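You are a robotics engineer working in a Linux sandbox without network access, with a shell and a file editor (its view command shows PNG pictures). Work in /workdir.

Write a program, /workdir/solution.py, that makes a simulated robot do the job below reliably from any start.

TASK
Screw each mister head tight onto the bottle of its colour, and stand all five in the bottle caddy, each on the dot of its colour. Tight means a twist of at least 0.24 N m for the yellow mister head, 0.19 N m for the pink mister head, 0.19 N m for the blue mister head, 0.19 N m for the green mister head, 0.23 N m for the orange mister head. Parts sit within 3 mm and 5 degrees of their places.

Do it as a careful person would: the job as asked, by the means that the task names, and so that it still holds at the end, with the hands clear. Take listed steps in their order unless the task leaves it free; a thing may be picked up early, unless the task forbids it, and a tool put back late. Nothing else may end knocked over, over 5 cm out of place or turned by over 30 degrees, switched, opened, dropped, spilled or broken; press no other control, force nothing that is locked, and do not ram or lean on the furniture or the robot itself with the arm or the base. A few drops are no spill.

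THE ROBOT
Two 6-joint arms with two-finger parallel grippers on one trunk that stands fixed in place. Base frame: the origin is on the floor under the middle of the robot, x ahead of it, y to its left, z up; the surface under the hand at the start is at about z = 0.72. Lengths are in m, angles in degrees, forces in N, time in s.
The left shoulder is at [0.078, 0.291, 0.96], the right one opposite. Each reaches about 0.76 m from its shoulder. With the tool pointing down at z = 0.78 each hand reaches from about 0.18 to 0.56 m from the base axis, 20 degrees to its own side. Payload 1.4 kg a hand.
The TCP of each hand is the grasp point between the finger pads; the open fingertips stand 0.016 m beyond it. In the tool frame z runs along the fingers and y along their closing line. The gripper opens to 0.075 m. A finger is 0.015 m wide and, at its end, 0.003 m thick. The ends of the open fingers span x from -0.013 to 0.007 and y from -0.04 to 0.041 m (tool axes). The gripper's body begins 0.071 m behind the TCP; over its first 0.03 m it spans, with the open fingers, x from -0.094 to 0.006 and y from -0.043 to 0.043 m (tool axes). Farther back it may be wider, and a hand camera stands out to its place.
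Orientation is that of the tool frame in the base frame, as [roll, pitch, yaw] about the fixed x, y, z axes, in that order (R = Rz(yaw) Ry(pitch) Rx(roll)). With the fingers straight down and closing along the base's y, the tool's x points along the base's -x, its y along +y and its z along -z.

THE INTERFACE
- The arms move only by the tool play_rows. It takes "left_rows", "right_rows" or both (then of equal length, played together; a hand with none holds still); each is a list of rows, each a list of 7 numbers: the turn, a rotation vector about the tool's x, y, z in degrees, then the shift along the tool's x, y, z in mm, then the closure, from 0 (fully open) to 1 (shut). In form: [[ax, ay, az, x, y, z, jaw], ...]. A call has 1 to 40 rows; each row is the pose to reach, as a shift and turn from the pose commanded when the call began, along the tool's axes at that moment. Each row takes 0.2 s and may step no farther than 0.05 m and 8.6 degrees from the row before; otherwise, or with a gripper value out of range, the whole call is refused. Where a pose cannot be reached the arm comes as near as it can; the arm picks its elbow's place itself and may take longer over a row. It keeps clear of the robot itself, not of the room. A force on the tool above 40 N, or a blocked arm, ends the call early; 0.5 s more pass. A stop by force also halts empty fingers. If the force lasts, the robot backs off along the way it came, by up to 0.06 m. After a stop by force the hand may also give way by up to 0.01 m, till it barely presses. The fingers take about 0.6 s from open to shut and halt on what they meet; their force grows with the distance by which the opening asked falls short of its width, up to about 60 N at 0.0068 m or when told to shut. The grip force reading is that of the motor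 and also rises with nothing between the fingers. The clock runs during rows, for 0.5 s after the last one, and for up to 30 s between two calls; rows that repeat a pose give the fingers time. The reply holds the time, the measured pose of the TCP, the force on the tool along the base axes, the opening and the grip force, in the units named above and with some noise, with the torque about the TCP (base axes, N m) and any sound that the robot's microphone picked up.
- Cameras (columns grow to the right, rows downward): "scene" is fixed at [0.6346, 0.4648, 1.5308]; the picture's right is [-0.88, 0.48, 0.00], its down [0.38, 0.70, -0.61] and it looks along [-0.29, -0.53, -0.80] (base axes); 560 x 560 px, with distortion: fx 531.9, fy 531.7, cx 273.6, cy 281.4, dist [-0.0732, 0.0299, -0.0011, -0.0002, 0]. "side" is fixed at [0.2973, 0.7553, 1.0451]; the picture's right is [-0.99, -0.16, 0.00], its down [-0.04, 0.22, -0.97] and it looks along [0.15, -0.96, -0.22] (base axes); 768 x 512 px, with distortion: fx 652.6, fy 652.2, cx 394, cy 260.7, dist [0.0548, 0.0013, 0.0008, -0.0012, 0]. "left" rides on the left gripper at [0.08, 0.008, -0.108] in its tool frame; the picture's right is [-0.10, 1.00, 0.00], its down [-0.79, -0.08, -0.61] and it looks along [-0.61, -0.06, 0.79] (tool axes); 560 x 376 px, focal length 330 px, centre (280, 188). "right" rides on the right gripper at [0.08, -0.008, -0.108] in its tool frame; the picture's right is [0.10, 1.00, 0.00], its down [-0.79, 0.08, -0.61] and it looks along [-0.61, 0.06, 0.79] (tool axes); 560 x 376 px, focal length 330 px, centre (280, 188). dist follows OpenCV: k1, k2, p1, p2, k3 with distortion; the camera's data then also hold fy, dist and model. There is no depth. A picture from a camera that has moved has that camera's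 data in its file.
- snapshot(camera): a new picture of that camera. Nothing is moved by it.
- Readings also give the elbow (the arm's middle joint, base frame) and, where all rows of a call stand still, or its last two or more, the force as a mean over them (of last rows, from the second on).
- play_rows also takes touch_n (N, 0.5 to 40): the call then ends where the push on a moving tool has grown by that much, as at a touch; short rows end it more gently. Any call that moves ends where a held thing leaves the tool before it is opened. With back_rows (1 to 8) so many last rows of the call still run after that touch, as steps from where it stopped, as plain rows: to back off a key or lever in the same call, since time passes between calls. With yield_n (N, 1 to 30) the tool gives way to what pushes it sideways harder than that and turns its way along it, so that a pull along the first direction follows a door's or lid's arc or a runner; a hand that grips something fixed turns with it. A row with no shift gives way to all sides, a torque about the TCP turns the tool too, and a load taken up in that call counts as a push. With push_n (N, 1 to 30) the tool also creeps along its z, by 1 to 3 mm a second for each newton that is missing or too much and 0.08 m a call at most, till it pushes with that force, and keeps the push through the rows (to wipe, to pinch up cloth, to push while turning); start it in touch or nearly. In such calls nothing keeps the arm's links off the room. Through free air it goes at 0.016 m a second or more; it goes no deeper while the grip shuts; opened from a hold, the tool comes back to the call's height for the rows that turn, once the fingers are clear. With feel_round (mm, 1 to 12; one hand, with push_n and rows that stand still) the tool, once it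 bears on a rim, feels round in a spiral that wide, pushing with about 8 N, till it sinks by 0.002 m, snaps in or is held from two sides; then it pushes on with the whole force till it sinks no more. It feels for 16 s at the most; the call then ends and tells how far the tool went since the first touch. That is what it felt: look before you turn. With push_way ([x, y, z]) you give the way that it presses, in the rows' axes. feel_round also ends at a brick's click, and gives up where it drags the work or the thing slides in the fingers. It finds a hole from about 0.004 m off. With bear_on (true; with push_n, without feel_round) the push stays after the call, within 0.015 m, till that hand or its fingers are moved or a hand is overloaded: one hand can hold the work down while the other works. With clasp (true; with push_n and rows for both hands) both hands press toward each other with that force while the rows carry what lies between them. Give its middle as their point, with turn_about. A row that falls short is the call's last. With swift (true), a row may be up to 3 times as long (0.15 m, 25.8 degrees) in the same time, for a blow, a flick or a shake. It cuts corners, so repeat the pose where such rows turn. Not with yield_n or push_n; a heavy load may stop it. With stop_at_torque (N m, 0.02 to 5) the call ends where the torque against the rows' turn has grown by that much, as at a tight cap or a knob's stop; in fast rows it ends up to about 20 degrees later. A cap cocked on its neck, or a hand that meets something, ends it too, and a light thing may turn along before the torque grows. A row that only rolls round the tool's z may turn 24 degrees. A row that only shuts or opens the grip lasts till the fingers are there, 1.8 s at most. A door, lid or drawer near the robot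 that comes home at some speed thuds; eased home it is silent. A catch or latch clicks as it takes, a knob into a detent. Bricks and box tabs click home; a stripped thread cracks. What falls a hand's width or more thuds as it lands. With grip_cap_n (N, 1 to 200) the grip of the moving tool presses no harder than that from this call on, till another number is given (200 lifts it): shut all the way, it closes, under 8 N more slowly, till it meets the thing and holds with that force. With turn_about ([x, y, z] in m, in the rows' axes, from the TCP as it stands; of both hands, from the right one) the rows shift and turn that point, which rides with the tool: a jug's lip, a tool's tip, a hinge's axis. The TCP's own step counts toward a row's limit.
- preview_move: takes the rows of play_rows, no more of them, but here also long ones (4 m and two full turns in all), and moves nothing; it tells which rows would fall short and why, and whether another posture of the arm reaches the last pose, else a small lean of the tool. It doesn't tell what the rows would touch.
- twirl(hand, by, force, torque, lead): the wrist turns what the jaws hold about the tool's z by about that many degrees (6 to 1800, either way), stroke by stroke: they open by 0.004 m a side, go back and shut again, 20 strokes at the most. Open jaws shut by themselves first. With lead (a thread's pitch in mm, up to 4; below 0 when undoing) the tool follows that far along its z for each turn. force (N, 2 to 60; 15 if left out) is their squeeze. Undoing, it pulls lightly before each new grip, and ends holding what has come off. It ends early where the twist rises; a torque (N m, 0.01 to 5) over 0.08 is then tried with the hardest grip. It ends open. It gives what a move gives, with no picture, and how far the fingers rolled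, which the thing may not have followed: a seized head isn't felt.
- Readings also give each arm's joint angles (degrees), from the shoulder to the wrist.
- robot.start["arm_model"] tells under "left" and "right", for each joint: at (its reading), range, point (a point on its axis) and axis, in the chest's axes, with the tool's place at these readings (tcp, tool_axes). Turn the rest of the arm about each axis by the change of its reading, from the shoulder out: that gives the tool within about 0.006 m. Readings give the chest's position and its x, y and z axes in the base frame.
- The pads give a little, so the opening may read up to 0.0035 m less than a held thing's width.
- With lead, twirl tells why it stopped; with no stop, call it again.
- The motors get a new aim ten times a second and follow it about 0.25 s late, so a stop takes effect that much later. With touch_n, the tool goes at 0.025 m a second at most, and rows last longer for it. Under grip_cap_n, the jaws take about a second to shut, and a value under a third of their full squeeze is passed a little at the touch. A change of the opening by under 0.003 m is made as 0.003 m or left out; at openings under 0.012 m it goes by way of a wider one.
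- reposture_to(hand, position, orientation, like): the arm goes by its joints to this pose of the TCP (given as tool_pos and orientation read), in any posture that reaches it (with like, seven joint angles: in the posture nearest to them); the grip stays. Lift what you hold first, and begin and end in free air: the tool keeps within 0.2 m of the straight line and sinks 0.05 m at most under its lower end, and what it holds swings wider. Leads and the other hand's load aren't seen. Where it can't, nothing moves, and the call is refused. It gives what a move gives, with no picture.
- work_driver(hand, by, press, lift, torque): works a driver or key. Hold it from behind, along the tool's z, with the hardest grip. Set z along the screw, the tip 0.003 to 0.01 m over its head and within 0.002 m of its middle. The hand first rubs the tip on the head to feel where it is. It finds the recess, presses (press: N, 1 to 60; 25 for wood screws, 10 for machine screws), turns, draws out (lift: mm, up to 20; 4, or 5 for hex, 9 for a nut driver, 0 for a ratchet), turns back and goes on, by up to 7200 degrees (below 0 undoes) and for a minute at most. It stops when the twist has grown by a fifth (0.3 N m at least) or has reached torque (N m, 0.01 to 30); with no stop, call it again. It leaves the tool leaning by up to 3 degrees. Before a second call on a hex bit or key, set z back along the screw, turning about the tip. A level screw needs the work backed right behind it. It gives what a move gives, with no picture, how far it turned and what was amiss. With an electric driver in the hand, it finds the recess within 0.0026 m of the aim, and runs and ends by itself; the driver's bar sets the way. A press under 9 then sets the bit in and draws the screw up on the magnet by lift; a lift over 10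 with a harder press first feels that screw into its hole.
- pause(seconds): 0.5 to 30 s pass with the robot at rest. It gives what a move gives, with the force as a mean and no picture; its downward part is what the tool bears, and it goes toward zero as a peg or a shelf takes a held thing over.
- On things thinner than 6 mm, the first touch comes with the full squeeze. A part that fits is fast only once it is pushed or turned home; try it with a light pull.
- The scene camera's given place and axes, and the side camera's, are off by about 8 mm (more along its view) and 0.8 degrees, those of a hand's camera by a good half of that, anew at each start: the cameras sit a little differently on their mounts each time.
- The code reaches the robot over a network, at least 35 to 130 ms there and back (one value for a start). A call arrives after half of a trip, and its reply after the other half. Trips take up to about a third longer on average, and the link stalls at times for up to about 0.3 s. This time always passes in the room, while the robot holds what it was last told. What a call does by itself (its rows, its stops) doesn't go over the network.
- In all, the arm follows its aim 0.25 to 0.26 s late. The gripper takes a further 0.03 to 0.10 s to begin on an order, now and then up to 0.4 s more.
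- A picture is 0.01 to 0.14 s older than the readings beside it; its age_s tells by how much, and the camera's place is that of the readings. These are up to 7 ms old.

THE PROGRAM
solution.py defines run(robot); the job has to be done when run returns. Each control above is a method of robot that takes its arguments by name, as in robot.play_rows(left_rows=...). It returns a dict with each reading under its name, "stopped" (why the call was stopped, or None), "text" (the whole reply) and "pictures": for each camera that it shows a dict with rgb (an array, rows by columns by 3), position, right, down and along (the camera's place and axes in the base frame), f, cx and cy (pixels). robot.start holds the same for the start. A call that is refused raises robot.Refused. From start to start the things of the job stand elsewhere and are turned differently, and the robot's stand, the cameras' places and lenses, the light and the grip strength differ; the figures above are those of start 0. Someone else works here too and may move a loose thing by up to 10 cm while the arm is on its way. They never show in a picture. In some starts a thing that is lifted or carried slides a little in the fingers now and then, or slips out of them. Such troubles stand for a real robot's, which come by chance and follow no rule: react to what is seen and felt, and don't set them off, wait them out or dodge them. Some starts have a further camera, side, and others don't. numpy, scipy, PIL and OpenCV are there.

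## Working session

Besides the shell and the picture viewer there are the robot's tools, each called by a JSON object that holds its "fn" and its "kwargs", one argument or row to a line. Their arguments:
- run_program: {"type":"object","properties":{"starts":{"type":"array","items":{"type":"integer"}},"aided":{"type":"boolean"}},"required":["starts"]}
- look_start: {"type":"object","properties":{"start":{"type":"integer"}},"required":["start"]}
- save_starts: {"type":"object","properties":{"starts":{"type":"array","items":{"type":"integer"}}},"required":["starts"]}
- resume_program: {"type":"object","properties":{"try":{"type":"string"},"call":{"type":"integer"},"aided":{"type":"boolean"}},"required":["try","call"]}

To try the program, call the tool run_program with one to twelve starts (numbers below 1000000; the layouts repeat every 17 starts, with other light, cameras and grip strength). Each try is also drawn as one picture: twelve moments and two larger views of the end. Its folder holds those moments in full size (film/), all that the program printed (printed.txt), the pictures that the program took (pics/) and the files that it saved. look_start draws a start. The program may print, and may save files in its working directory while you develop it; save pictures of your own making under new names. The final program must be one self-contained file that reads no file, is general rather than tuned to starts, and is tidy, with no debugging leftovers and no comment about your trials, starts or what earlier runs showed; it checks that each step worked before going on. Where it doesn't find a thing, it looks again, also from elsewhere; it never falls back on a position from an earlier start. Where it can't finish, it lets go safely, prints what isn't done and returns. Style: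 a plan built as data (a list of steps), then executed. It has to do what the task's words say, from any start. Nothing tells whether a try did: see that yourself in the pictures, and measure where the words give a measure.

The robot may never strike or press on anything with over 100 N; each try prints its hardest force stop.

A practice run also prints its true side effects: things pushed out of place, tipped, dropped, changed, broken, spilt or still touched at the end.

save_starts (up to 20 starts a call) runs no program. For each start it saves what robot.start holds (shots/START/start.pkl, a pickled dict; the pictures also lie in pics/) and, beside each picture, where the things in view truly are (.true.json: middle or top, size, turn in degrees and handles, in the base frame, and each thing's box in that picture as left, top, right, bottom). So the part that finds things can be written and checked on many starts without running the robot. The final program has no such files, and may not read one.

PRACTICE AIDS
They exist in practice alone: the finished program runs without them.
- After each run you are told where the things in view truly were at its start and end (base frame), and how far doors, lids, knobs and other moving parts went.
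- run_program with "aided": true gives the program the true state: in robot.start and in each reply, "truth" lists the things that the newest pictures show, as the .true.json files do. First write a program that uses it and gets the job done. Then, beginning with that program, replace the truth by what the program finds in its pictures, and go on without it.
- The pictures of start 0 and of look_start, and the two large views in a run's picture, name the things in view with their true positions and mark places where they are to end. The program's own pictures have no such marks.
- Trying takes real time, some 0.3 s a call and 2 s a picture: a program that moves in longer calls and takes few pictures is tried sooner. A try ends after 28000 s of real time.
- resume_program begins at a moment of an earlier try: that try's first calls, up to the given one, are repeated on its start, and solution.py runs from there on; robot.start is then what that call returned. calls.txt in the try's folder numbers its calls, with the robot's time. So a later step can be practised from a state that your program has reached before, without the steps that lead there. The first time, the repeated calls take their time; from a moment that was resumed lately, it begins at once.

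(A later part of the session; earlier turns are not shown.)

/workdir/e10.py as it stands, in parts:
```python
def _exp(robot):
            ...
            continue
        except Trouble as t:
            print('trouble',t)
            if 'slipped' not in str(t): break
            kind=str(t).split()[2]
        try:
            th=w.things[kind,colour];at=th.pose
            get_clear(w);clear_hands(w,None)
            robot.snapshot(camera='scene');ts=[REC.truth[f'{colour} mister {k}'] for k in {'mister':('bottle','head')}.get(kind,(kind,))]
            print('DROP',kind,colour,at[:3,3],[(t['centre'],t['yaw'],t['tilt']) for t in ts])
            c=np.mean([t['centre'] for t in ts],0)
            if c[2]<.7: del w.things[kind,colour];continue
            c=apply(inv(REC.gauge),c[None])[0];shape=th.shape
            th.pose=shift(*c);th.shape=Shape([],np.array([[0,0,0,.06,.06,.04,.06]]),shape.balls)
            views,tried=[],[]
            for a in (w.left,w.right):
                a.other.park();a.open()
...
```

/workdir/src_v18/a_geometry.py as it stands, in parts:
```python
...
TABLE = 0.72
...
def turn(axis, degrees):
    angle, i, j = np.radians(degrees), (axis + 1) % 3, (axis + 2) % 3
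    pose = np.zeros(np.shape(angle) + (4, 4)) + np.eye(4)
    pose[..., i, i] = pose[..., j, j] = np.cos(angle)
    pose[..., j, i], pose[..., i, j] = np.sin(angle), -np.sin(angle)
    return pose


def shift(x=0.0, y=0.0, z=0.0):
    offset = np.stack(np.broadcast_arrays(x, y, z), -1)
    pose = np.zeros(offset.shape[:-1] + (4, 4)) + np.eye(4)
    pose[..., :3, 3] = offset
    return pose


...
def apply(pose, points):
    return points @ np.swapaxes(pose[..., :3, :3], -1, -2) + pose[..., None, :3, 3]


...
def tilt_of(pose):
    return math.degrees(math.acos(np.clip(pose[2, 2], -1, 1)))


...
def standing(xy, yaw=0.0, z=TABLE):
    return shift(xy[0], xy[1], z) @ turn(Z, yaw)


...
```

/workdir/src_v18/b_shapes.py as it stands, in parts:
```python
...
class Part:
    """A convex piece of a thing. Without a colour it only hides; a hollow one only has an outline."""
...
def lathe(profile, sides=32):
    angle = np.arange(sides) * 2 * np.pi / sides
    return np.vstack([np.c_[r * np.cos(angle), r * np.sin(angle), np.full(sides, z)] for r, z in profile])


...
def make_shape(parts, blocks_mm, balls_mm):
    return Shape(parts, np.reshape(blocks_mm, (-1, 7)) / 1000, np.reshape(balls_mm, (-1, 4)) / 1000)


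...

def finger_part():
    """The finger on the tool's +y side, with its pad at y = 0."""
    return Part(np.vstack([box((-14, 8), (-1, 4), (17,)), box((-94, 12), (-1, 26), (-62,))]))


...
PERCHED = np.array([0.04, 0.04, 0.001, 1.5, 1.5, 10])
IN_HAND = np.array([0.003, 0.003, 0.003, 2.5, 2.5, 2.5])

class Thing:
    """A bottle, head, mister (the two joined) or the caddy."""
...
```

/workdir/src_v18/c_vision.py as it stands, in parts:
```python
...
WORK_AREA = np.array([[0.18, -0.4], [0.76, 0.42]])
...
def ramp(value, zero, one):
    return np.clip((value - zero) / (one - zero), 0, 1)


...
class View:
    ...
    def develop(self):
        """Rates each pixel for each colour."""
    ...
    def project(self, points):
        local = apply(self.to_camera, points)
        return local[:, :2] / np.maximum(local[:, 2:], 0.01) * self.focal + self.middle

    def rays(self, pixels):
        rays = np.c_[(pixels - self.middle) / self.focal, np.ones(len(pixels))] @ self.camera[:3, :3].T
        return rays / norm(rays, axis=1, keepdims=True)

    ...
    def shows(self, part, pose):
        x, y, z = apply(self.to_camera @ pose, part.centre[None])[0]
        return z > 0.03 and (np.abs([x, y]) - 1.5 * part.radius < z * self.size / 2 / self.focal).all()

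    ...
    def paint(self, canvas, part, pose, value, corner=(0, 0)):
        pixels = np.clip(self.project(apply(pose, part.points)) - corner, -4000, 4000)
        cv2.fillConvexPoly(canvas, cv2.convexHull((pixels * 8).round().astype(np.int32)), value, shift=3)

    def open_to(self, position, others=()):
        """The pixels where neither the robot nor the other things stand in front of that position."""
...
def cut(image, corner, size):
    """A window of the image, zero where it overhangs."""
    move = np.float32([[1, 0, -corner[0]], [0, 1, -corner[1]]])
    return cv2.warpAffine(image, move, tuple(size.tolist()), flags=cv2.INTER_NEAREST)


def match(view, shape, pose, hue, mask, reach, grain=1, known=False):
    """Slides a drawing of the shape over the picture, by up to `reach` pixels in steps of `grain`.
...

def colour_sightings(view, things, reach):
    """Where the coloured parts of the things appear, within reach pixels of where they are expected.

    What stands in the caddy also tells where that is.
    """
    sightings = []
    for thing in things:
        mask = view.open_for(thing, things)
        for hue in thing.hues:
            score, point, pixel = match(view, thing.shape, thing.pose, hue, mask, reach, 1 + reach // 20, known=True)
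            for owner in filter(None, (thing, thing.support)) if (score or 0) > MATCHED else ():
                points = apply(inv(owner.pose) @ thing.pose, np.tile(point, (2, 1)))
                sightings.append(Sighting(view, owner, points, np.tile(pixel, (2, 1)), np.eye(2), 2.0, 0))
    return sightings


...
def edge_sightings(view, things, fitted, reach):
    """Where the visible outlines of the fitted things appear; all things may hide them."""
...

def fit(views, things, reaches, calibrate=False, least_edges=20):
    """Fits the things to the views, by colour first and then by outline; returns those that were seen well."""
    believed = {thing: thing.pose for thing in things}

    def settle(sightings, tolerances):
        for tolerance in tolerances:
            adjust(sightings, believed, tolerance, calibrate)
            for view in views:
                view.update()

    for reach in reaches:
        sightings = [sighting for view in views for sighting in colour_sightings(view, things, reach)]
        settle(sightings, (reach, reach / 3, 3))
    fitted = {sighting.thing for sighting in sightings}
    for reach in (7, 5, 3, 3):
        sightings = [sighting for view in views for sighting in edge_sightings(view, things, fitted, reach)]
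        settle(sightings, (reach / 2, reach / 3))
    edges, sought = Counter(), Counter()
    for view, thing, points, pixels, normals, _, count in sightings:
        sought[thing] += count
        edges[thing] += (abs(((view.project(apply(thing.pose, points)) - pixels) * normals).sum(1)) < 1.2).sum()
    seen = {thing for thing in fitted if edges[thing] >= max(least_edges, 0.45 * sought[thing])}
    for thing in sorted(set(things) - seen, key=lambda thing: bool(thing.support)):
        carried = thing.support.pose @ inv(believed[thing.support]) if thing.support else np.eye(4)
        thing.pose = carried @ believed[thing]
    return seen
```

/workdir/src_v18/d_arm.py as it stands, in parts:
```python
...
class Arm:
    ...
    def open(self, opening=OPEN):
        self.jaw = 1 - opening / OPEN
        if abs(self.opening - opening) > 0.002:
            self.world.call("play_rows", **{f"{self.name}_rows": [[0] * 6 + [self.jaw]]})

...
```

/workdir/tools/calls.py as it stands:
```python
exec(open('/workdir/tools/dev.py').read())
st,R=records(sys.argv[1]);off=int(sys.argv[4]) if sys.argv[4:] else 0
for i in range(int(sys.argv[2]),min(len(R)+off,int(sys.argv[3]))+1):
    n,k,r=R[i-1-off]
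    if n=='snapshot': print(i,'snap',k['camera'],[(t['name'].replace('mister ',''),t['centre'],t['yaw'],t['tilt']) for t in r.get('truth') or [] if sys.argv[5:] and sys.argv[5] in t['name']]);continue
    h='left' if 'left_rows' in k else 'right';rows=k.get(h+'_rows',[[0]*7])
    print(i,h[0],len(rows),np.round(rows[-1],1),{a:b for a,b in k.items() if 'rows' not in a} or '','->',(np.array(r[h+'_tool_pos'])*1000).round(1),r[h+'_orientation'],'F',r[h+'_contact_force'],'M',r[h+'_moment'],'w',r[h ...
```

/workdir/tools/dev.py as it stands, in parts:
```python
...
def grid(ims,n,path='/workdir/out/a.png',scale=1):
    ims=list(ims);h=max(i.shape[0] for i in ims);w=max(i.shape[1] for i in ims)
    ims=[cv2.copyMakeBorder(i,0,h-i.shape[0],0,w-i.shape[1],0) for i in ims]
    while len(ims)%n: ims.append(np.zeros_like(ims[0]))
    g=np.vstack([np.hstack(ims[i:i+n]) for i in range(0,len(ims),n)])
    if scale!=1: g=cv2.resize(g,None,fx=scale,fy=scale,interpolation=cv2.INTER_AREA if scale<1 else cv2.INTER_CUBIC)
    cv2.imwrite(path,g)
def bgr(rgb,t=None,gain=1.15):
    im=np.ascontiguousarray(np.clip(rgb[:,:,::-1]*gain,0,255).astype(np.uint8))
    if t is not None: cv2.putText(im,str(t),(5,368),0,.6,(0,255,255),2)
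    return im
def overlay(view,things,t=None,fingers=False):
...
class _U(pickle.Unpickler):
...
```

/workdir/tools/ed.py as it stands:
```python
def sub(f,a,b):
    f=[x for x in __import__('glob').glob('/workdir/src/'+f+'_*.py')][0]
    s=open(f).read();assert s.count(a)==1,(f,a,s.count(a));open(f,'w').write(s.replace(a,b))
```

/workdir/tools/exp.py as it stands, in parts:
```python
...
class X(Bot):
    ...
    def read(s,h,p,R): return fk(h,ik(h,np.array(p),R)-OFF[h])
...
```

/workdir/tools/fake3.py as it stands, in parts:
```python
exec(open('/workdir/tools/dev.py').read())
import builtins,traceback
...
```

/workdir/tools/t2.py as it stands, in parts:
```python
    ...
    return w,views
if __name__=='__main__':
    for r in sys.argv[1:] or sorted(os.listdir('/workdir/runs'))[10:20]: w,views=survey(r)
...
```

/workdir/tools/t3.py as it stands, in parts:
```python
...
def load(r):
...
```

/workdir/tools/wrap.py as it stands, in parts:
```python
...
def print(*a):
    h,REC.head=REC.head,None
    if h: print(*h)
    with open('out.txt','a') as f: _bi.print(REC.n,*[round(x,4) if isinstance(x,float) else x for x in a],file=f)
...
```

```bash
cd /workdir; for d in runs/019*; do echo == $d; grep -E "DROP|trouble|Error" $d/out.txt | cut -c1-200; done
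```

```text
== runs/019_start301
144 trouble the yellow mister slipped out of the right hand
148 DROP mister yellow [ 0.348 -0.041  0.845] [([0.221, -0.103, 0.07], -165.0, 128), ([0.231, -0.121, 0.049], -166.0, 128)]
178 trouble the pink bottle could not be grasped
== runs/019_start302
57 trouble the yellow head slipped out of the right hand
61 DROP head yellow [ 0.514 -0.079  0.915] [([0.589, -0.015, 0.738], 133.0, 99)]
121 trouble the pink mister slipped out of the right hand
125 DROP mister pink [ 0.317 -0.075  0.812] [([0.031, -0.408, 0.029], 17.0, 103), ([0.024, -0.38, 0.022], -140.0, 103)]
133 trouble the blue bottle slipped out of the left hand
137 DROP bottle blue [0.315 0.143 0.803] [([0.327, 0.308, 0.749], 104.0, 87)]
180 trouble the green head slipped out of the right hand
184 DROP head green [ 0.354 -0.15   0.9  ] [([-0.043, -0.439, 0.027], 179.0, 108)]
192 trouble the orange bottle slipped out of the left hand
196 DROP bottle orange [0.285 0.07  0.782] [([0.345, 0.109, 0.767], -85.0, 60)]
== runs/019_start303
85 trouble the yellow mister slipped out of the right hand
89 DROP mister yellow [ 0.331 -0.035  0.823] [([0.495, 0.039, 0.028], 46.0, 103), ([0.503, 0.011, 0.022], 41.0, 103)]
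114 trouble the pink head slipped out of the right hand
118 DROP head pink [ 0.346 -0.094  0.901] [([0.359, -0.138, 0.794], 86.0, 4)]
142 trouble the blue bottle slipped out of the left hand
146 DROP bottle blue [0.255 0.203 0.824] [([0.252, 0.144, 0.749], -44.0, 87)]
183 trouble the green head slipped out of the right hand
187 DROP head green [ 0.387 -0.185  0.941] [([0.406, -0.192, 0.794], -137.0, 4)]
210 trouble the orange bottle slipped out of the left hand
214 DROP bottle orange [0.324 0.105 0.824] [([0.352, 0.264, 0.749], -172.0, 87)]
== runs/019_start304
56 trouble the yellow head slipped out of the right hand
60 DROP head yellow [ 0.414 -0.185  0.941] [([0.42, -0.131, 0.79], 85.0, 172)]
119 trouble the pink mister slipped out of the right hand
123 DROP mister pink [ 0.322 -0.065  0.815] [([-0.109, -0.609, 0.028], 88.0, 103), ([-0.085, -0.592, 0.022], -80.0, 103)]
147 trouble the blue head slipped out of the right hand
151 DROP head blue [ 0.379 -0.07   0.903] [([0.442, -0.124, 0.748], 86.0, 51)]
216 trouble the green mister slipped out of the right hand
220 DROP mister green [ 0.325 -0.023  0.869] [([0.338, -0.09, 0.751], 79.0, 97), ([0.309, -0.091, 0.759], 65.0, 97)]
244 trouble the orange bottle slipped out of the left hand
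248 DROP bottle orange [0.384 0.146 0.822] [([0.357, 0.194, 0.749], -83.0, 87)]
== runs/019_start305
93 trouble the yellow mister slipped out of the right hand
97 DROP mister yellow [ 0.375 -0.045  0.875] [([0.327, -0.049, 0.749], 148.0, 95), ([0.303, -0.066, 0.747], -32.0, 95)]
166 trouble the pink mister slipped out of the right hand
170 DROP mister pink [ 0.39  -0.075  0.885] [([0.342, -0.089, 0.758], -55.0, 76), ([0.321, -0.11, 0.755], 102.0, 76)]
208 trouble the blue head slipped out of the right hand
212 DROP head blue [ 0.387 -0.084  0.902] [([0.416, -0.14, 0.794], 88.0, 0)]
233 trouble the green bottle slipped out of the left hand
234 trouble2 the left arm cannot reach that far
== runs/019_start306
86 trouble the yellow mister slipped out of the right hand
90 DROP mister yellow [0.303 0.002 0.819] [([-0.467, -0.203, 0.029], 93.0, 103), ([-0.495, -0.213, 0.023], 84.0, 103)]
143 trouble the pink mister slipped out of the right hand
147 DROP mister pink [ 0.343 -0.042  0.842] [([0.242, -0.346, 0.029], 39.0, 103), ([0.267, -0.361, 0.023], -147.0, 103)]
175 trouble the blue head slipped out of the right hand
179 DROP head blue [ 0.48  -0.118  0.892] [([0.479, -0.134, 0.794], 89.0, 0)]
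200 trouble the green bottle slipped out of the left hand
204 DROP bottle green [0.457 0.085 0.805] [([0.585, 0.152, 0.749], -89.0, 87)]
226 trouble the orange bottle slipped out of the left hand
230 DROP bottle orange [0.422 0.19  0.78 ] [([0.429, 0.247, 0.766], -103.0, 0)]
== runs/019_start307
88 trouble the yellow mister slipped out of the right hand
92 DROP mister yellow [ 0.37  -0.041  0.871] [([0.241, -0.095, 0.748], 109.0, 106), ([0.214, -0.094, 0.737], -72.0, 106)]
129 trouble the pink head slipped out of the right hand
133 DROP head pink [ 0.338 -0.108  0.9  ] [([0.354, -0.167, 0.794], 101.0, 0)]
173 trouble the blue head slipped out of the right hand
178 DROP head blue [0.335 0.001 0.888] [([0.345, -0.011, 0.795], 111.0, 0)]
244 trouble the green mister slipped out of the right hand
248 DROP mister green [ 0.321 -0.01   0.887] [([0.31, -0.083, 0.749], 66.0, 97), ([0.33, -0.105, 0.751], 70.0, 97)]
268 trouble the orange bottle slipped out of the left hand
273 DROP bottle orange [0.255 0.059 0.783] [([0.269, 0.134, 0.749], -12.0, 87)]
== runs/019_start308
86 trouble the yellow mister slipped out of the right hand
90 DROP mister yellow [0.329 0.017 0.847] [([0.397, -0.104, 0.029], 118.0, 103), ([0.426, -0.108, 0.022], 109.0, 103)]
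99 trouble the pink bottle slipped out of the left hand
103 DROP bottle pink [0.369 0.014 0.783] [([0.425, 0.105, 0.774], -178.0, 94)]
142 trouble the blue head slipped out of the right hand
146 DROP head blue [ 0.269 -0.001  0.891] [([0.329, -0.034, 0.784], -10.0, 166)]
182 trouble the green head slipped out of the right hand
183 trouble2 the right arm cannot reach that far
== runs/019_start309
41 trouble the yellow bottle slipped out of the left hand
45 DROP bottle yellow [0.3   0.046 0.782] [([0.335, 0.068, 0.766], -4.0, 68)]
67 trouble the pink bottle slipped out of the left hand
71 DROP bottle pink [0.388 0.041 0.84 ] [([0.178, 0.662, 0.749], 122.0, 87)]
110 trouble the blue head slipped out of the right hand
114 DROP head blue [ 0.338 -0.011  0.895] [([0.506, -0.088, 0.731], -89.0, 85)]
186 trouble the green mister slipped out of the right hand
190 DROP mister green [ 0.383 -0.053  0.882] [([-0.189, -0.352, 0.028], -73.0, 103), ([-0.16, -0.355, 0.022], 109.0, 103)]
215 trouble the orange head slipped out of the right hand
219 DROP head orange [ 0.423 -0.087  0.898] [([0.482, -0.153, 0.794], 86.0, 3)]
== runs/019_start310
59 trouble the yellow head slipped out of the right hand
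63 DROP head yellow [ 0.361 -0.146  0.943] [([0.3, -0.551, 0.058], -4.0, 172)]
87 trouble the pink head slipped out of the right hand
91 DROP head pink [0.263 0.062 0.896] [([0.206, -0.04, 0.738], 28.0, 99)]
162 trouble the blue mister slipped out of the right hand
166 DROP mister blue [0.32  0.055 0.87 ] [([0.057, 0.326, 0.028], 56.0, 103), ([0.077, 0.304, 0.022], 68.0, 103)]
230 trouble the green mister slipped out of the right hand
234 DROP mister green [ 0.396 -0.034  0.896] [([0.337, -0.092, 0.776], 5.0, 110), ([0.332, -0.121, 0.778], 81.0, 110)]
255 trouble the orange bottle slipped out of the left hand
259 DROP bottle orange [0.291 0.062 0.767] [([0.26, 0.16, 0.749], -5.0, 87)]
```

View /workdir/runs/019_start307/film.png

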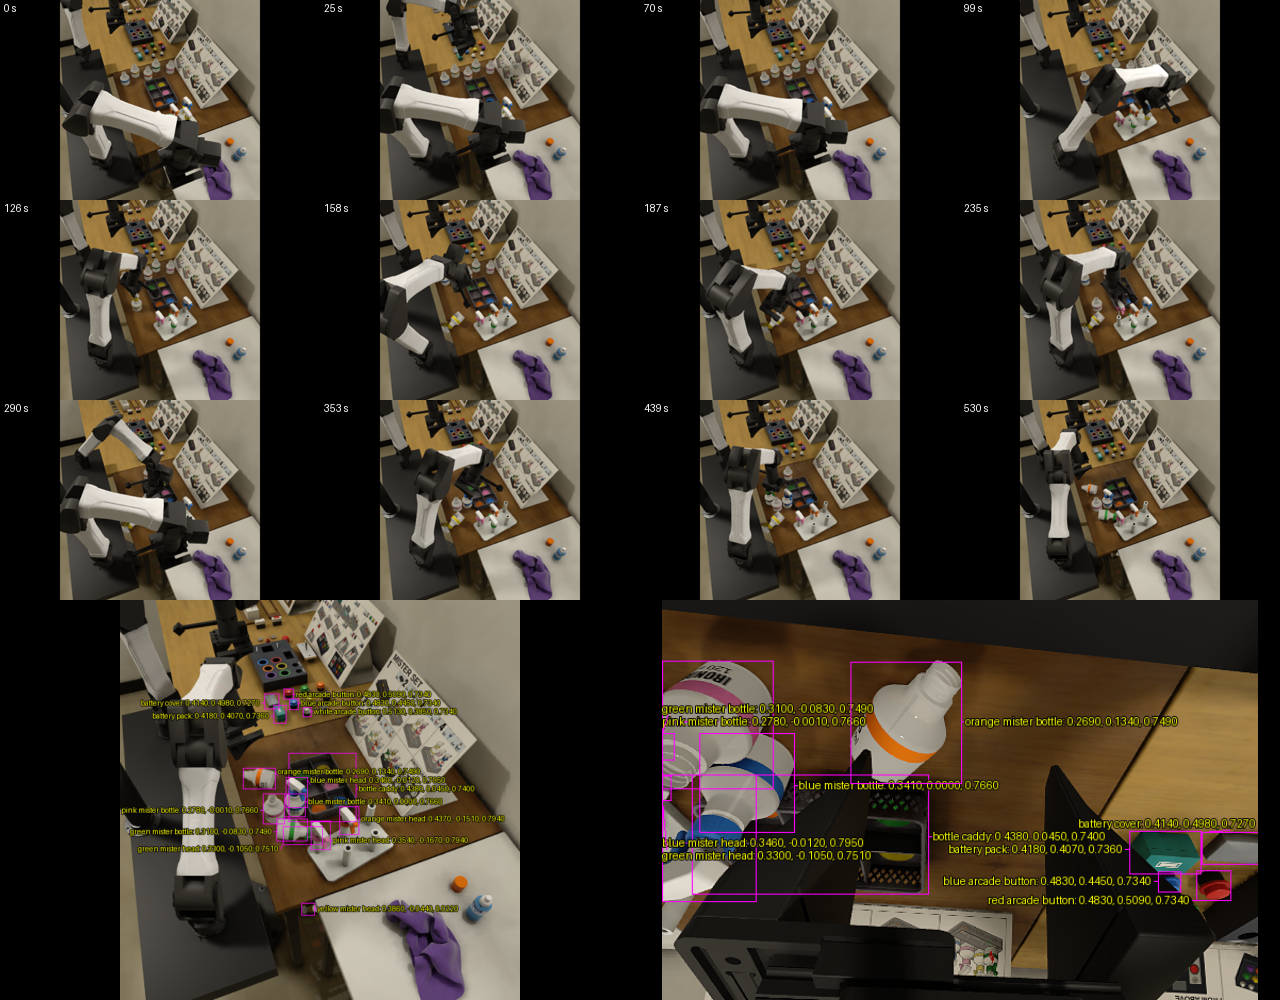

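```bash
cd /workdir; for r in 016 017 018 019; do python tools/sum.py $r 200 | grep -E "=====|left the tool|\*.* d\[" | cut -c1-150 | awk '/=====/{h=$2;next}{print h,$0}'; done | head -50; grep -h "DROP\|could not\|cannot reach" -B3 runs/019_start301/out.txt runs/019_start305/out.txt runs/019_start308/out.txt | grep -B3 -E "could not|cannot reach" | cut -c1-170
```

```text
016_start108 [7 seat_head pink] 179 JUMP pi-h* d[0.9 -1.1 -6.3] tilt 1.2 e[1.4 -1.6 -0.6] T4
018_start202 [6 bring_bottle pink] 149 JUMP 149 set_down l pi-b* d[-2.6 -7.1 1.1] tilt 1.9 e[0.8 0.1 -0.8] T2
018_start202 [17 seat_head green] 376    stopped: stopped in row 11 (right hand): the held thing left the tool; the commanded pose is now the measured one
018_start203 [9 tighten pink] 185 JUMP 185 tighten lr pi-m* d[-5.9 1.5 0.9] tilt 46.1 e[0.3 -0.1 0.7] e[-1. -0.4 1. ] T46
018_start203 [22 seat_head orange] 457    stopped: stopped in row 5 (right hand): the held thing left the tool; the commanded pose is now the measured one
018_start204 [6 bring_bottle pink] 142 JUMP 142 set_down l pi-b* d[-4. -4.7 0. ] tilt 2.3 e[0.7 0.6 -0.6] T2
018_start204 [21 bring_bottle orange] 442    stopped: stopped in row 5 (left hand): the held thing left the tool; the commanded pose is now the measured one
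018_start204 [21 bring_bottle orange] 458    stopped: stopped in row 4 (left hand): the held thing left the tool; the commanded pose is now the measured one
018_start208 [1 bring_bottle yellow] 41    stopped: stopped in row 5 (left hand): the held thing left the tool; the commanded pose is now the measured one
018_start211 [6 bring_bottle pink] 155 JUMP 155 set_down l pi-b* d[-4.7 -4.4 -0.2] tilt 3.7 e[0.9 0.2 -0.5] T4
019_start306 [] 200    stopped: stopped in row 7 (left hand): the held thing left the tool; the commanded pose is now the measured one
019_start308 [] 168 JUMP 168 set_down l gr-b* d[5.9 -0.5 1.2] tilt 0.8 e[-0.2 -1.2 1.3] T0
175    grasp l pi-b UNSEEN
177    watch left 0.93 -45 44 -50 0.25
178    search l pi-b d[-0.6 -0.2 0. ] tilt 0.0 e[1. -0. -0.2] T0
178 trouble the pink bottle could not be grasped
--
231    INJECT drop of the green bottle row 6
232     heard: thud
233 trouble the green bottle slipped out of the left hand
234 trouble2 the left arm cannot reach that far
--
180    carry right  pitch 0 twist 0 cost 0.11 w 0.0181 goal [0.251 0.061] heading 140
180    INJECT drop of the green head row 5
182 trouble the green head slipped out of the right hand
183 trouble2 the right arm cannot reach that far
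```

```bash
cd /workdir; cat > tools/drops.py <<'E'
exec(open('/workdir/tools/dev.py').read())
def drops(pat='019*'):
    for f in sorted(glob.glob(f'/workdir/runs/{pat}/drop_*.pkl')):
        yield f.split('/')[-2][-3:]+f.split('_')[-1][:2],_U(open(f,'rb')).load()
if __name__=='__main__':
    ims=[]
    for name,(w,views,kind,colour,at,shape,truth,gauge) in drops():
        t=truth[f'{colour} mister '+('head' if kind=='head' else 'bottle')]
        if t['tilt']<6 or not views: continue
        for v in views[:1]+views[-1:]:
            u=v.project(apply(inv(gauge),np.array([t['centre']])))[0]
            im=cv2.resize(cut(bgr(v.rgb),u-100,np.array([200,200])),(150,150));cv2.putText(im,name+kind[0],(2,12),0,.45,(0,255,255),1);ims.append(im)
    grid(ims,8)
E
python tools/drops.py
```

```text
(no output)
```

View /workdir/out/a.png

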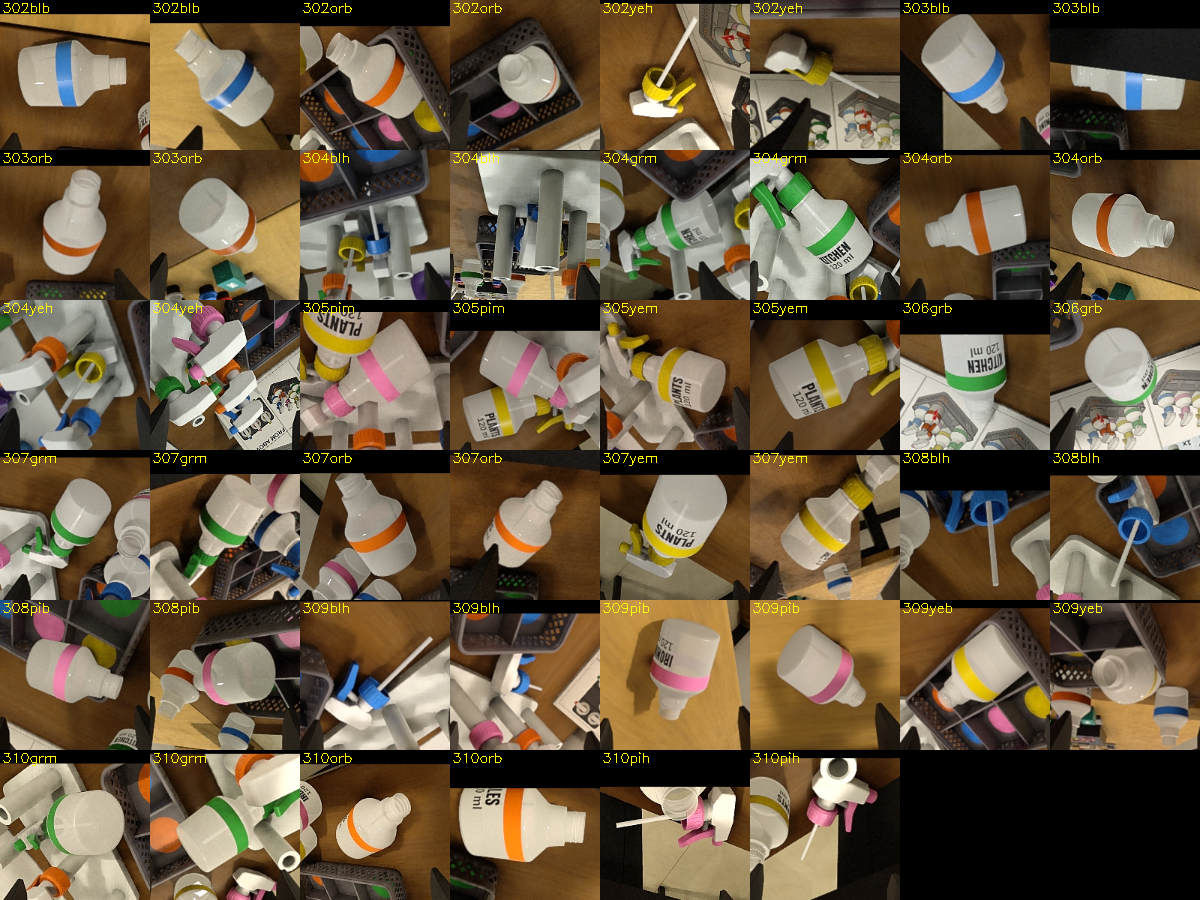

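```bash
cd /workdir; sed -n '/^148/,$p' runs/019_start301/out.txt | cut -c1-200; grep -B4 -A4 "^200 " runs/019_start306/out.txt | cut -c1-200; python tools/calls.py 019_start306 196 200 0 green | cut -c1-200
```

```text
148 DROP mister yellow [ 0.348 -0.041  0.845] [([0.221, -0.103, 0.07], -165.0, 128), ([0.231, -0.121, 0.049], -166.0, 128)]
151    grasp l pi-b UNSEEN
153    watch left 0.93 -45 44 -50 0.25
154    search l pi-b d[1. 0.5 0. ] tilt 0.0 e[1.8 0.9 -0.2] T0
157    grasp l pi-b UNSEEN
159    watch left 0.93 -45 44 -50 0.25
160    search l pi-b d[-0.8 -0.4 0. ] tilt 0.0 e[1. 0.6 -0.2] T0
163    grasp l pi-b UNSEEN
165    watch left 0.93 -45 44 -50 0.25
166    search l pi-b d[0.2 -0.1 0. ] tilt 0.0 e[1.3 0.5 -0.2] T0
169    grasp l pi-b UNSEEN
171    watch left 0.93 -45 44 -50 0.25
172    search l pi-b d[0.4 -0.3 0. ] tilt 0.0 e[1.7 0.2 -0.2] T0
175    grasp l pi-b UNSEEN
177    watch left 0.93 -45 44 -50 0.25
178    search l pi-b d[-0.6 -0.2 0. ] tilt 0.0 e[1. -0. -0.2] T0
178 trouble the pink bottle could not be grasped
178 calls 178 real 329 cpu 71
188    watch right 0.99 90 44 0 0.25
190    watch right 1.88 165 20 25 0.25
195    grasp l gr-b d[-0.4 1.7 0. ] tilt 0.0 e[-0.4 2.2 -0.2] T0
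199    carry left  pitch 0 twist 0 cost 0.03 w 0.031 goal [ 0.251 -0.06 ] heading -70
200    stopped: stopped in row 7 (left hand): the held thing left the tool; the commanded pose is now the measured one
200 trouble the green bottle slipped out of the left hand
204 DROP bottle green [0.457 0.085 0.805] [([0.585, 0.152, 0.749], -89.0, 87)]
206    watch left 0.89 -30 44 -50 0.25
208    watch left 1.24 45 56 0 0.25
212    watch right 1.39 105 56 -50 0.25
196 l 8 [ 0.2 -0.1  0.6  0.9 -1.8 55.1  0.2] {'touch_n': 18} -> [541.3 230.5 801.4] [178.9, 1.7, 80.5] F [0.5, -0.9, 0.7] M [0.04, -0.03, 0.02] w 0.0602 
197 l 2 [-0.2 -0.1  0.1 -0.5  1.3  1.7  0.2]  -> [542.3 230.4 799.5] [178.8, 1.9, 80.3] F [0.2, -0.6, 0.2] M [0.02, 0.02, 0.01] w 0.0602 
198 l 2 [0. 0. 0. 0. 0. 0. 1.] {'grip_cap_n': 40} -> [542.4 230.  799.3] [178.7, 1.9, 80.3] F [-0.1, 0.5, 2.8] M [-0.03, 0.01, 0.01] w 0.031 
199 l 5 [ -0.    0.    0.   -1.3   0.9 -45.    1. ]  -> [541.2 229.6 840.2] [178.9, 1.8, 80.2] F [0.7, 0.2, -0.4] M [-0.03, -0.03, -0.04] w 0.031 
200 l 20 [   1.9   -0.5  -32.8 -344.2 -241.4   -1.6    1. ]  -> [454.1  79.7 884.8] [-179.9, 2.7, 93.0] F [1.4, -1.5, -0.6] M [0.0, -0.03, -0.01] w 0.0074 stopped in row 7 (left hand): the held thing 
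```

```bash
cd /workdir; python - <<'E'
exec(open('/workdir/tools/ed.py').read())
sub('b','''IN_HAND = np.array''','''FALLEN = np.array([0.02, 0.02, 0.02, 20, 20, 20])
IN_HAND = np.array''')
s=open('src/c_vision.py').read()
s+='''def colour_spots(views, thing, others):
    """Up to three places where the views agree on a patch of the thing's colour that no other thing explains."""
    axes = [np.arange(low, high, 0.008) for low, high in (WORK_AREA - [[0.04, 0], [0.08, 0]]).T]
    points = np.stack(np.meshgrid(*axes, TABLE + np.arange(0.015, 0.11, 0.015)), -1).reshape(-1, 3)
    votes = -2 * norm(points[:, :2] - thing.xy, axis=1)
    for view in views:
        unexplained = np.ones(view.size[::-1], np.float32)
        for other in others:
            for part in other.shape.parts:
                if part.colour == thing.colour and view.shows(part, other.pose):
                    view.paint(unexplained, part, other.pose, 0)
        unexplained = cv2.erode(unexplained, np.ones((9, 9)))
        patches = cv2.GaussianBlur(view.maps[thing.colour] * unexplained, (0, 0), 11)
        vote = (ramp(patches, 0, 0.2) - 0.3) * view.open_to(view.eye + [0, 0, 1])
        pixels = view.project(points).round().astype(int)
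        inside = ((pixels >= 0) & (pixels < view.size)).all(1)
        votes[inside] += vote[pixels[inside, 1], pixels[inside, 0]]
    spots = []
    while len(spots) < 3 and votes.max() > 0:
        spots.append(points[votes.argmax()])
        votes[norm(points[:, :2] - spots[-1][:2], axis=1) < 0.06] = 0
    return spots


def recognise(views, thing, spot, others):
    """The pose, however it lies, in which the thing best explains the views of this spot, and its score."""
    masks = [view.open_to(spot, others) for view in views]
    middle = np.mean([part.centre for part in thing.shape.parts if part.colour == thing.colour], 0)

    def rate(pose, reach):
        """Moves the pose to where the views' best matches cross."""
        point, scores, normal, pull = apply(pose, middle[None])[0], [], 0.01 * np.eye(3), np.zeros(3)
        for view, mask in zip(views, masks):
            score, _, pixel = match(view, thing.shape, pose, thing.colour, mask, reach, 1 + reach // 8)
            scores.append(0.35 if score is None else score)
            ray = view.rays(pixel[None])[0]
            across = (score or 0) ** 2 * (np.eye(3) - np.outer(ray, ray))
            normal, pull = normal + across, pull + across @ (view.eye - point)
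        pose = shift(*np.linalg.solve(normal, pull)) @ pose
        sunk = max(0, TABLE - 0.008 - min(apply(pose, part.points)[:, 2].min() for part in thing.shape.parts))
        return np.mean(scores) - 10 * sunk, pose

    def best(poses, reach, count):
        return [pose for _, pose in sorted((rate(pose, reach) for pose in poses), key=lambda r: -r[0])[:count]]

    steps = np.arange(70) + 0.5
    slants = turn(Z, 137.5 * steps) @ turn(Y, np.degrees(np.arccos(1 - steps / 35)))
    turns = (slants[:, None] @ turn(Z, [0] if thing.kind == "bottle" else np.arange(0, 360, 30))).reshape(-1, 4, 4)
    nudges = shift(*middle) @ np.vstack([turn(axis, [-9, 9]) for axis in (X, Y, Z)] + [[np.eye(4)]]) @ shift(*-middle)
    results = []
    for pose in best(best(shift(*spot) @ turns @ shift(*-middle), 30, 30), 6, 5):
        for _ in range(3):
            pose = best(pose @ nudges, 6, 1)[0]
        trial = Thing(thing.kind, thing.colour, thing.shape, pose, FALLEN)
        seen = all(trial in fit(views, [trial], (6,), hiding=others) for _ in range(2))
        results.append((rate(trial.pose, 1)[0] - 0.15 * (not seen), trial.pose))
    return max(results, key=lambda result: result[0])


'''
open('src/c_vision.py','w').write(s)
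sub('c','''def colour_sightings(view, things, reach):
    """Where the coloured parts of the things appear, within reach pixels of where they are expected.
''','''def colour_sightings(view, things, fitted, reach):
    """Where the coloured parts of the fitted things appear, within reach pixels of where they are expected.
''')
sub('c','''    sightings = []
    for thing in things:
        mask = view.open_for''','''    sightings = []
    for thing in fitted:
        mask = view.open_for''')
sub('c','def fit(views, things, reaches, calibrate=False, least_edges=20):','def fit(views, things, reaches, hiding=(), calibrate=False, least_edges=20):')
sub('c','''    believed = {thing: thing.pose for thing in things}

    def settle''','''    believed, present = {thing: thing.pose for thing in things}, [*things, *hiding]

    def settle''')
sub('c','colour_sightings(view, things, reach)]','colour_sightings(view, present, things, reach)]')
sub('c','edge_sightings(view, things, fitted, reach)]','edge_sightings(view, present, fitted, reach)]')
sub('b','''def finger_part():''','''def stand_shape(posts):
    """The drip stand, from the places of its posts (in m); it is only seen by the heads on them."""
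    places = 1000 * np.c_[posts, np.zeros((len(posts), 5))]
    blocks = places[:, None] + [[0, 0, 48, 10, 10, 48, 10], [0, 0, 5, 44, 44, 5, 44]]
    return make_shape([Part(lathe([(8.5, 8), (8.5, 94)], 12) + place[:3]) for place in places], blocks, [])


def finger_part():''')
E
cat > tools/rec1.py <<'E'
exec(open('/workdir/tools/drops.py').read().split("if __name__")[0])
ims=[];sel=sys.argv[1:]
for name,(w,views,kind,colour,at,shape,truth,gauge) in drops():
    if not views or sel and not any(s in name+kind[0] for s in sel): continue
    t=truth[f'{colour} mister '+('head' if kind=='head' else 'bottle')]
    th=w.things[kind,colour];th.shape=shape;th.pose=at
    others=[o for o in w.things.values() if o is not th]+[Thing('stand',None,stand_shape(w.posts),standing((0,0)))]
    for v in views: v.develop()
    t0=time.time();c=apply(inv(gauge),np.array([t['centre']]))[0]
    spots=colour_spots(views,th,others);t1=time.time()
    if not spots: print(name,kind,'no spots');continue
    k=int(np.argmin([norm(s-c) for s in spots]))
    score,pose=recognise(views,th,spots[k],others);th.pose=pose
    m=apply(pose,np.array([[.012,0,-.0077] if kind=='head' else [0,0,.0458]]))[0]
    print(name,kind,len(views),'spot',k,len(spots),'score %.2f'%score,'err',((m-c)*1000).round(1),'tilt %.0f/%d'%(tilt_of(pose),t['tilt']),'t %.1f %.1f'%(t1-t0,time.time()-t1),flush=True)
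    pickle.dump(pose,open(f'/workdir/out/pose_{name}.pkl','wb'))
    for v in views:
        u=v.project(c[None])[0]
        im=cut(overlay(v,[th]),u-100,np.array([200,200]));cv2.putText(im,name+kind[0],(2,12),0,.45,(0,255,255),1);ims.append(im)
if sel and ims: grid(ims,4)
E
timeout 570 python tools/rec1.py
```

```text
302bl bottle 3 spot 0 3 score 0.86 err [-0.   0.4 -0.5] tilt 87/87 t 0.1 5.6
302or bottle 4 spot 0 3 score 0.68 err [-0.8  0.8  0.9] tilt 59/60 t 0.1 6.2
302ye head 4 spot 0 3 score 0.78 err [0.1 0.7 2.2] tilt 99/99 t 0.1 10.4
303bl bottle 4 spot 0 3 score 0.78 err [-1.4 -0.3 -0.4] tilt 87/87 t 0.1 7.3
303gr head 4 spot 0 3 score 0.46 err [ -2.6 -10.2  27.6] tilt 151/4 t 0.1 12.8
303or bottle 4 spot 0 3 score 0.87 err [-1.   2.2 -0.8] tilt 86/87 t 0.1 4.7
303pi head 4 spot 0 3 score 0.40 err [-12.7  13.1   2.2] tilt 106/4 t 0.0 12.1
304bl head 4 spot 0 3 score 0.72 err [-1.2 -1.7  1.4] tilt 50/51 t 0.1 10.8
304gr mister 4 spot 0 3 score 0.23 err [-38.   -5.9   0.7] tilt 75/97 t 0.0 15.2
304or bottle 4 spot 0 3 score 0.88 err [-0.8  0.7  0.1] tilt 86/87 t 0.0 4.9
304ye head 4 spot 0 3 score 0.62 err [-0.7 -0.1  1.3] tilt 171/172 t 0.0 8.4
305bl head 4 spot 0 3 score 0.50 err [-4.3 -0.2 -0.1] tilt 3/0 t 0.1 9.4
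305pi mister 4 spot 0 3 score 0.30 err [-25.5 -34.1   3.2] tilt 97/76 t 0.0 12.3
305ye mister 4 spot 0 3 score 0.25 err [  3.3 -50.6  23.4] tilt 102/95 t 0.1 14.4
306bl head 4 spot 0 3 score 0.44 err [ 2.3 -0.6 29.6] tilt 170/0 t 0.0 7.9
306gr bottle 4 spot 0 3 score 0.87 err [ 1.   1.4 -0.1] tilt 86/87 t 0.0 4.5
306or bottle 4 spot 0 3 score 0.91 err [0.5 1.  0.5] tilt 0/0 t 0.1 4.1
307bl head 4 spot 0 3 score 0.41 err [-16.8  15.2  26.5] tilt 175/0 t 0.0 9.7
307gr mister 4 spot 0 3 score 0.67 err [-0.4 -2.1 -1.1] tilt 97/97 t 0.0 11.3
307or bottle 4 spot 0 3 score 0.87 err [-3.4  1.1 -0.5] tilt 86/87 t 0.0 4.0
307pi head 4 spot 0 3 score 0.46 err [ 2.7  7.2 31.2] tilt 151/0 t 0.0 8.7
307ye mister 4 spot 0 3 score 0.20 err [-43.9  -9.6   4.7] tilt 75/106 t 0.1 26.4
308bl head 4 spot 0 3 score 0.49 err [ 0.4 -0.6  1.4] tilt 166/166 t 0.1 18.7
308pi bottle 4 spot 0 3 score 0.83 err [-1.1  1.1 -1.2] tilt 94/94 t 0.1 7.8
309bl head 4 spot 0 3 score 0.86 err [1.5 0.3 2.9] tilt 86/85 t 0.1 15.0
309or head 4 spot 0 3 score 0.41 err [-4.7 18.1  0.1] tilt 5/3 t 0.1 17.1
309pi bottle no spots
309ye bottle 4 spot 0 3 score 0.72 err [-0.6 -0.1 -0.7] tilt 68/68 t 0.1 5.9
310gr mister 4 spot 0 3 score 0.26 err [-31.3 -30.5 -11.6] tilt 61/110 t 0.0 14.4
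310or bottle 4 spot 0 2 score 0.84 err [-2.8  0.6 -0. ] tilt 86/87 t 0.0 4.2
310pi head 4 spot 0 3 score 0.40 err [-0.2 -4.4 10.7] tilt 114/99 t 0.0 10.5
```

```bash
cd /workdir; timeout 570 python tools/rec1.py 303gr 307bl 307pi 310pi 308bl
```

```text
303gr head 4 spot 0 3 score 0.46 err [ -2.6 -10.2  27.6] tilt 151/4 t 0.1 11.9
307bl head 4 spot 0 3 score 0.41 err [-16.8  15.2  26.5] tilt 175/0 t 0.0 8.2
307pi head 4 spot 0 3 score 0.46 err [ 2.7  7.2 31.2] tilt 151/0 t 0.0 8.0
308bl head 4 spot 0 3 score 0.49 err [ 0.4 -0.6  1.4] tilt 166/166 t 0.0 8.2
310pi head 4 spot 0 3 score 0.40 err [-0.2 -4.4 10.7] tilt 114/99 t 0.0 7.1
```

View /workdir/out/a.png

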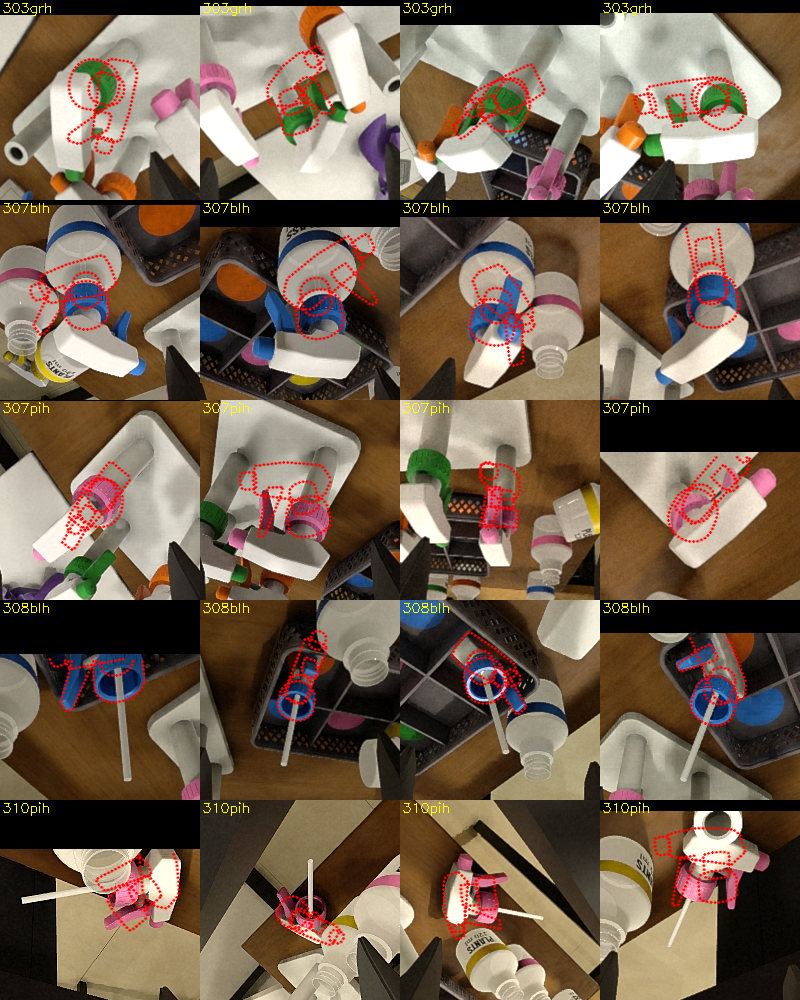

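```bash
cd /workdir; python - <<'E'
exec(open('/workdir/tools/ed.py').read())
sub('c','''    middle = np.mean([part.centre for part in thing.shape.parts if part.colour == thing.colour], 0)

    def rate''','''    centres = [part.centre for part in thing.shape.parts if part.colour == thing.colour]
    middle, rings = np.mean(centres, 0), [centre for centre in centres if norm(centre[:2]) < 0.001]

    def rate''')
sub('c','''    results = []
    for pose in best(best(shift(*spot) @ turns @ shift(*-middle), 30, 30), 6, 5):''','''    results, guesses = [], np.vstack([shift(*spot) @ turns @ shift(*-ring) for ring in rings])
    for pose in best(best(guesses, 30, 40), 6, 5):''')
E
(timeout 570 python tools/rec1.py h > out/h.txt &  timeout 570 python tools/rec1.py m > out/m.txt; wait); cat out/h.txt out/m.txt
```

```text
302ye head 4 spot 0 3 score 0.78 err [0.1 0.7 2.2] tilt 99/99 t 0.1 9.9
303gr head 4 spot 0 3 score 0.86 err [-1.6 -2.6  0.6] tilt 4/4 t 0.0 8.6
303pi head 4 spot 0 3 score 0.85 err [-1.4 -0.6  0.7] tilt 4/4 t 0.0 9.1
304bl head 4 spot 0 3 score 0.72 err [-1.2 -1.7  1.4] tilt 50/51 t 0.0 8.7
304ye head 4 spot 0 3 score 0.62 err [-0.7 -0.1  1.3] tilt 171/172 t 0.0 10.5
305bl head 4 spot 0 3 score 0.88 err [-0.6 -0.7  0.6] tilt 0/0 t 0.0 11.4
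306bl head 4 spot 0 3 score 0.89 err [-0.2 -0.5  0.8] tilt 0/0 t 0.1 10.0
307bl head 4 spot 0 3 score 0.88 err [-1.3  0.6  0.2] tilt 0/0 t 0.0 10.3
307pi head 4 spot 0 3 score 0.86 err [-0.6 -1.2  1.5] tilt 1/0 t 0.0 7.4
308bl head 4 spot 0 3 score 0.30 err [-15.    4.3 -13.6] tilt 149/166 t 0.0 9.2
309bl head 4 spot 0 3 score 0.85 err [1.5 0.3 3. ] tilt 86/85 t 0.0 9.1
309or head 4 spot 0 3 score 0.86 err [ 0.9 -0.4  0.7] tilt 3/3 t 0.0 7.3
310pi head 4 spot 0 3 score 0.80 err [-1.2 -0.7  1.2] tilt 99/99 t 0.0 7.2
304gr mister 4 spot 0 3 score 0.80 err [-1.4 -0.5 -1.3] tilt 96/97 t 0.0 21.6
305pi mister 4 spot 0 3 score 0.78 err [-1.5 -1.3 -1. ] tilt 75/76 t 0.0 23.1
305ye mister 4 spot 0 3 score 0.84 err [-1.3 -1.5 -1.2] tilt 94/95 t 0.1 24.0
307gr mister 4 spot 0 3 score 0.82 err [-0.8 -2.3 -0.6] tilt 97/97 t 0.0 18.7
307ye mister 4 spot 0 3 score 0.77 err [-2.6 -0.9 -1.4] tilt 106/106 t 0.0 25.3
310gr mister 4 spot 0 3 score 0.79 err [-0.2 -1.2 -1.1] tilt 109/110 t 0.0 20.1
```

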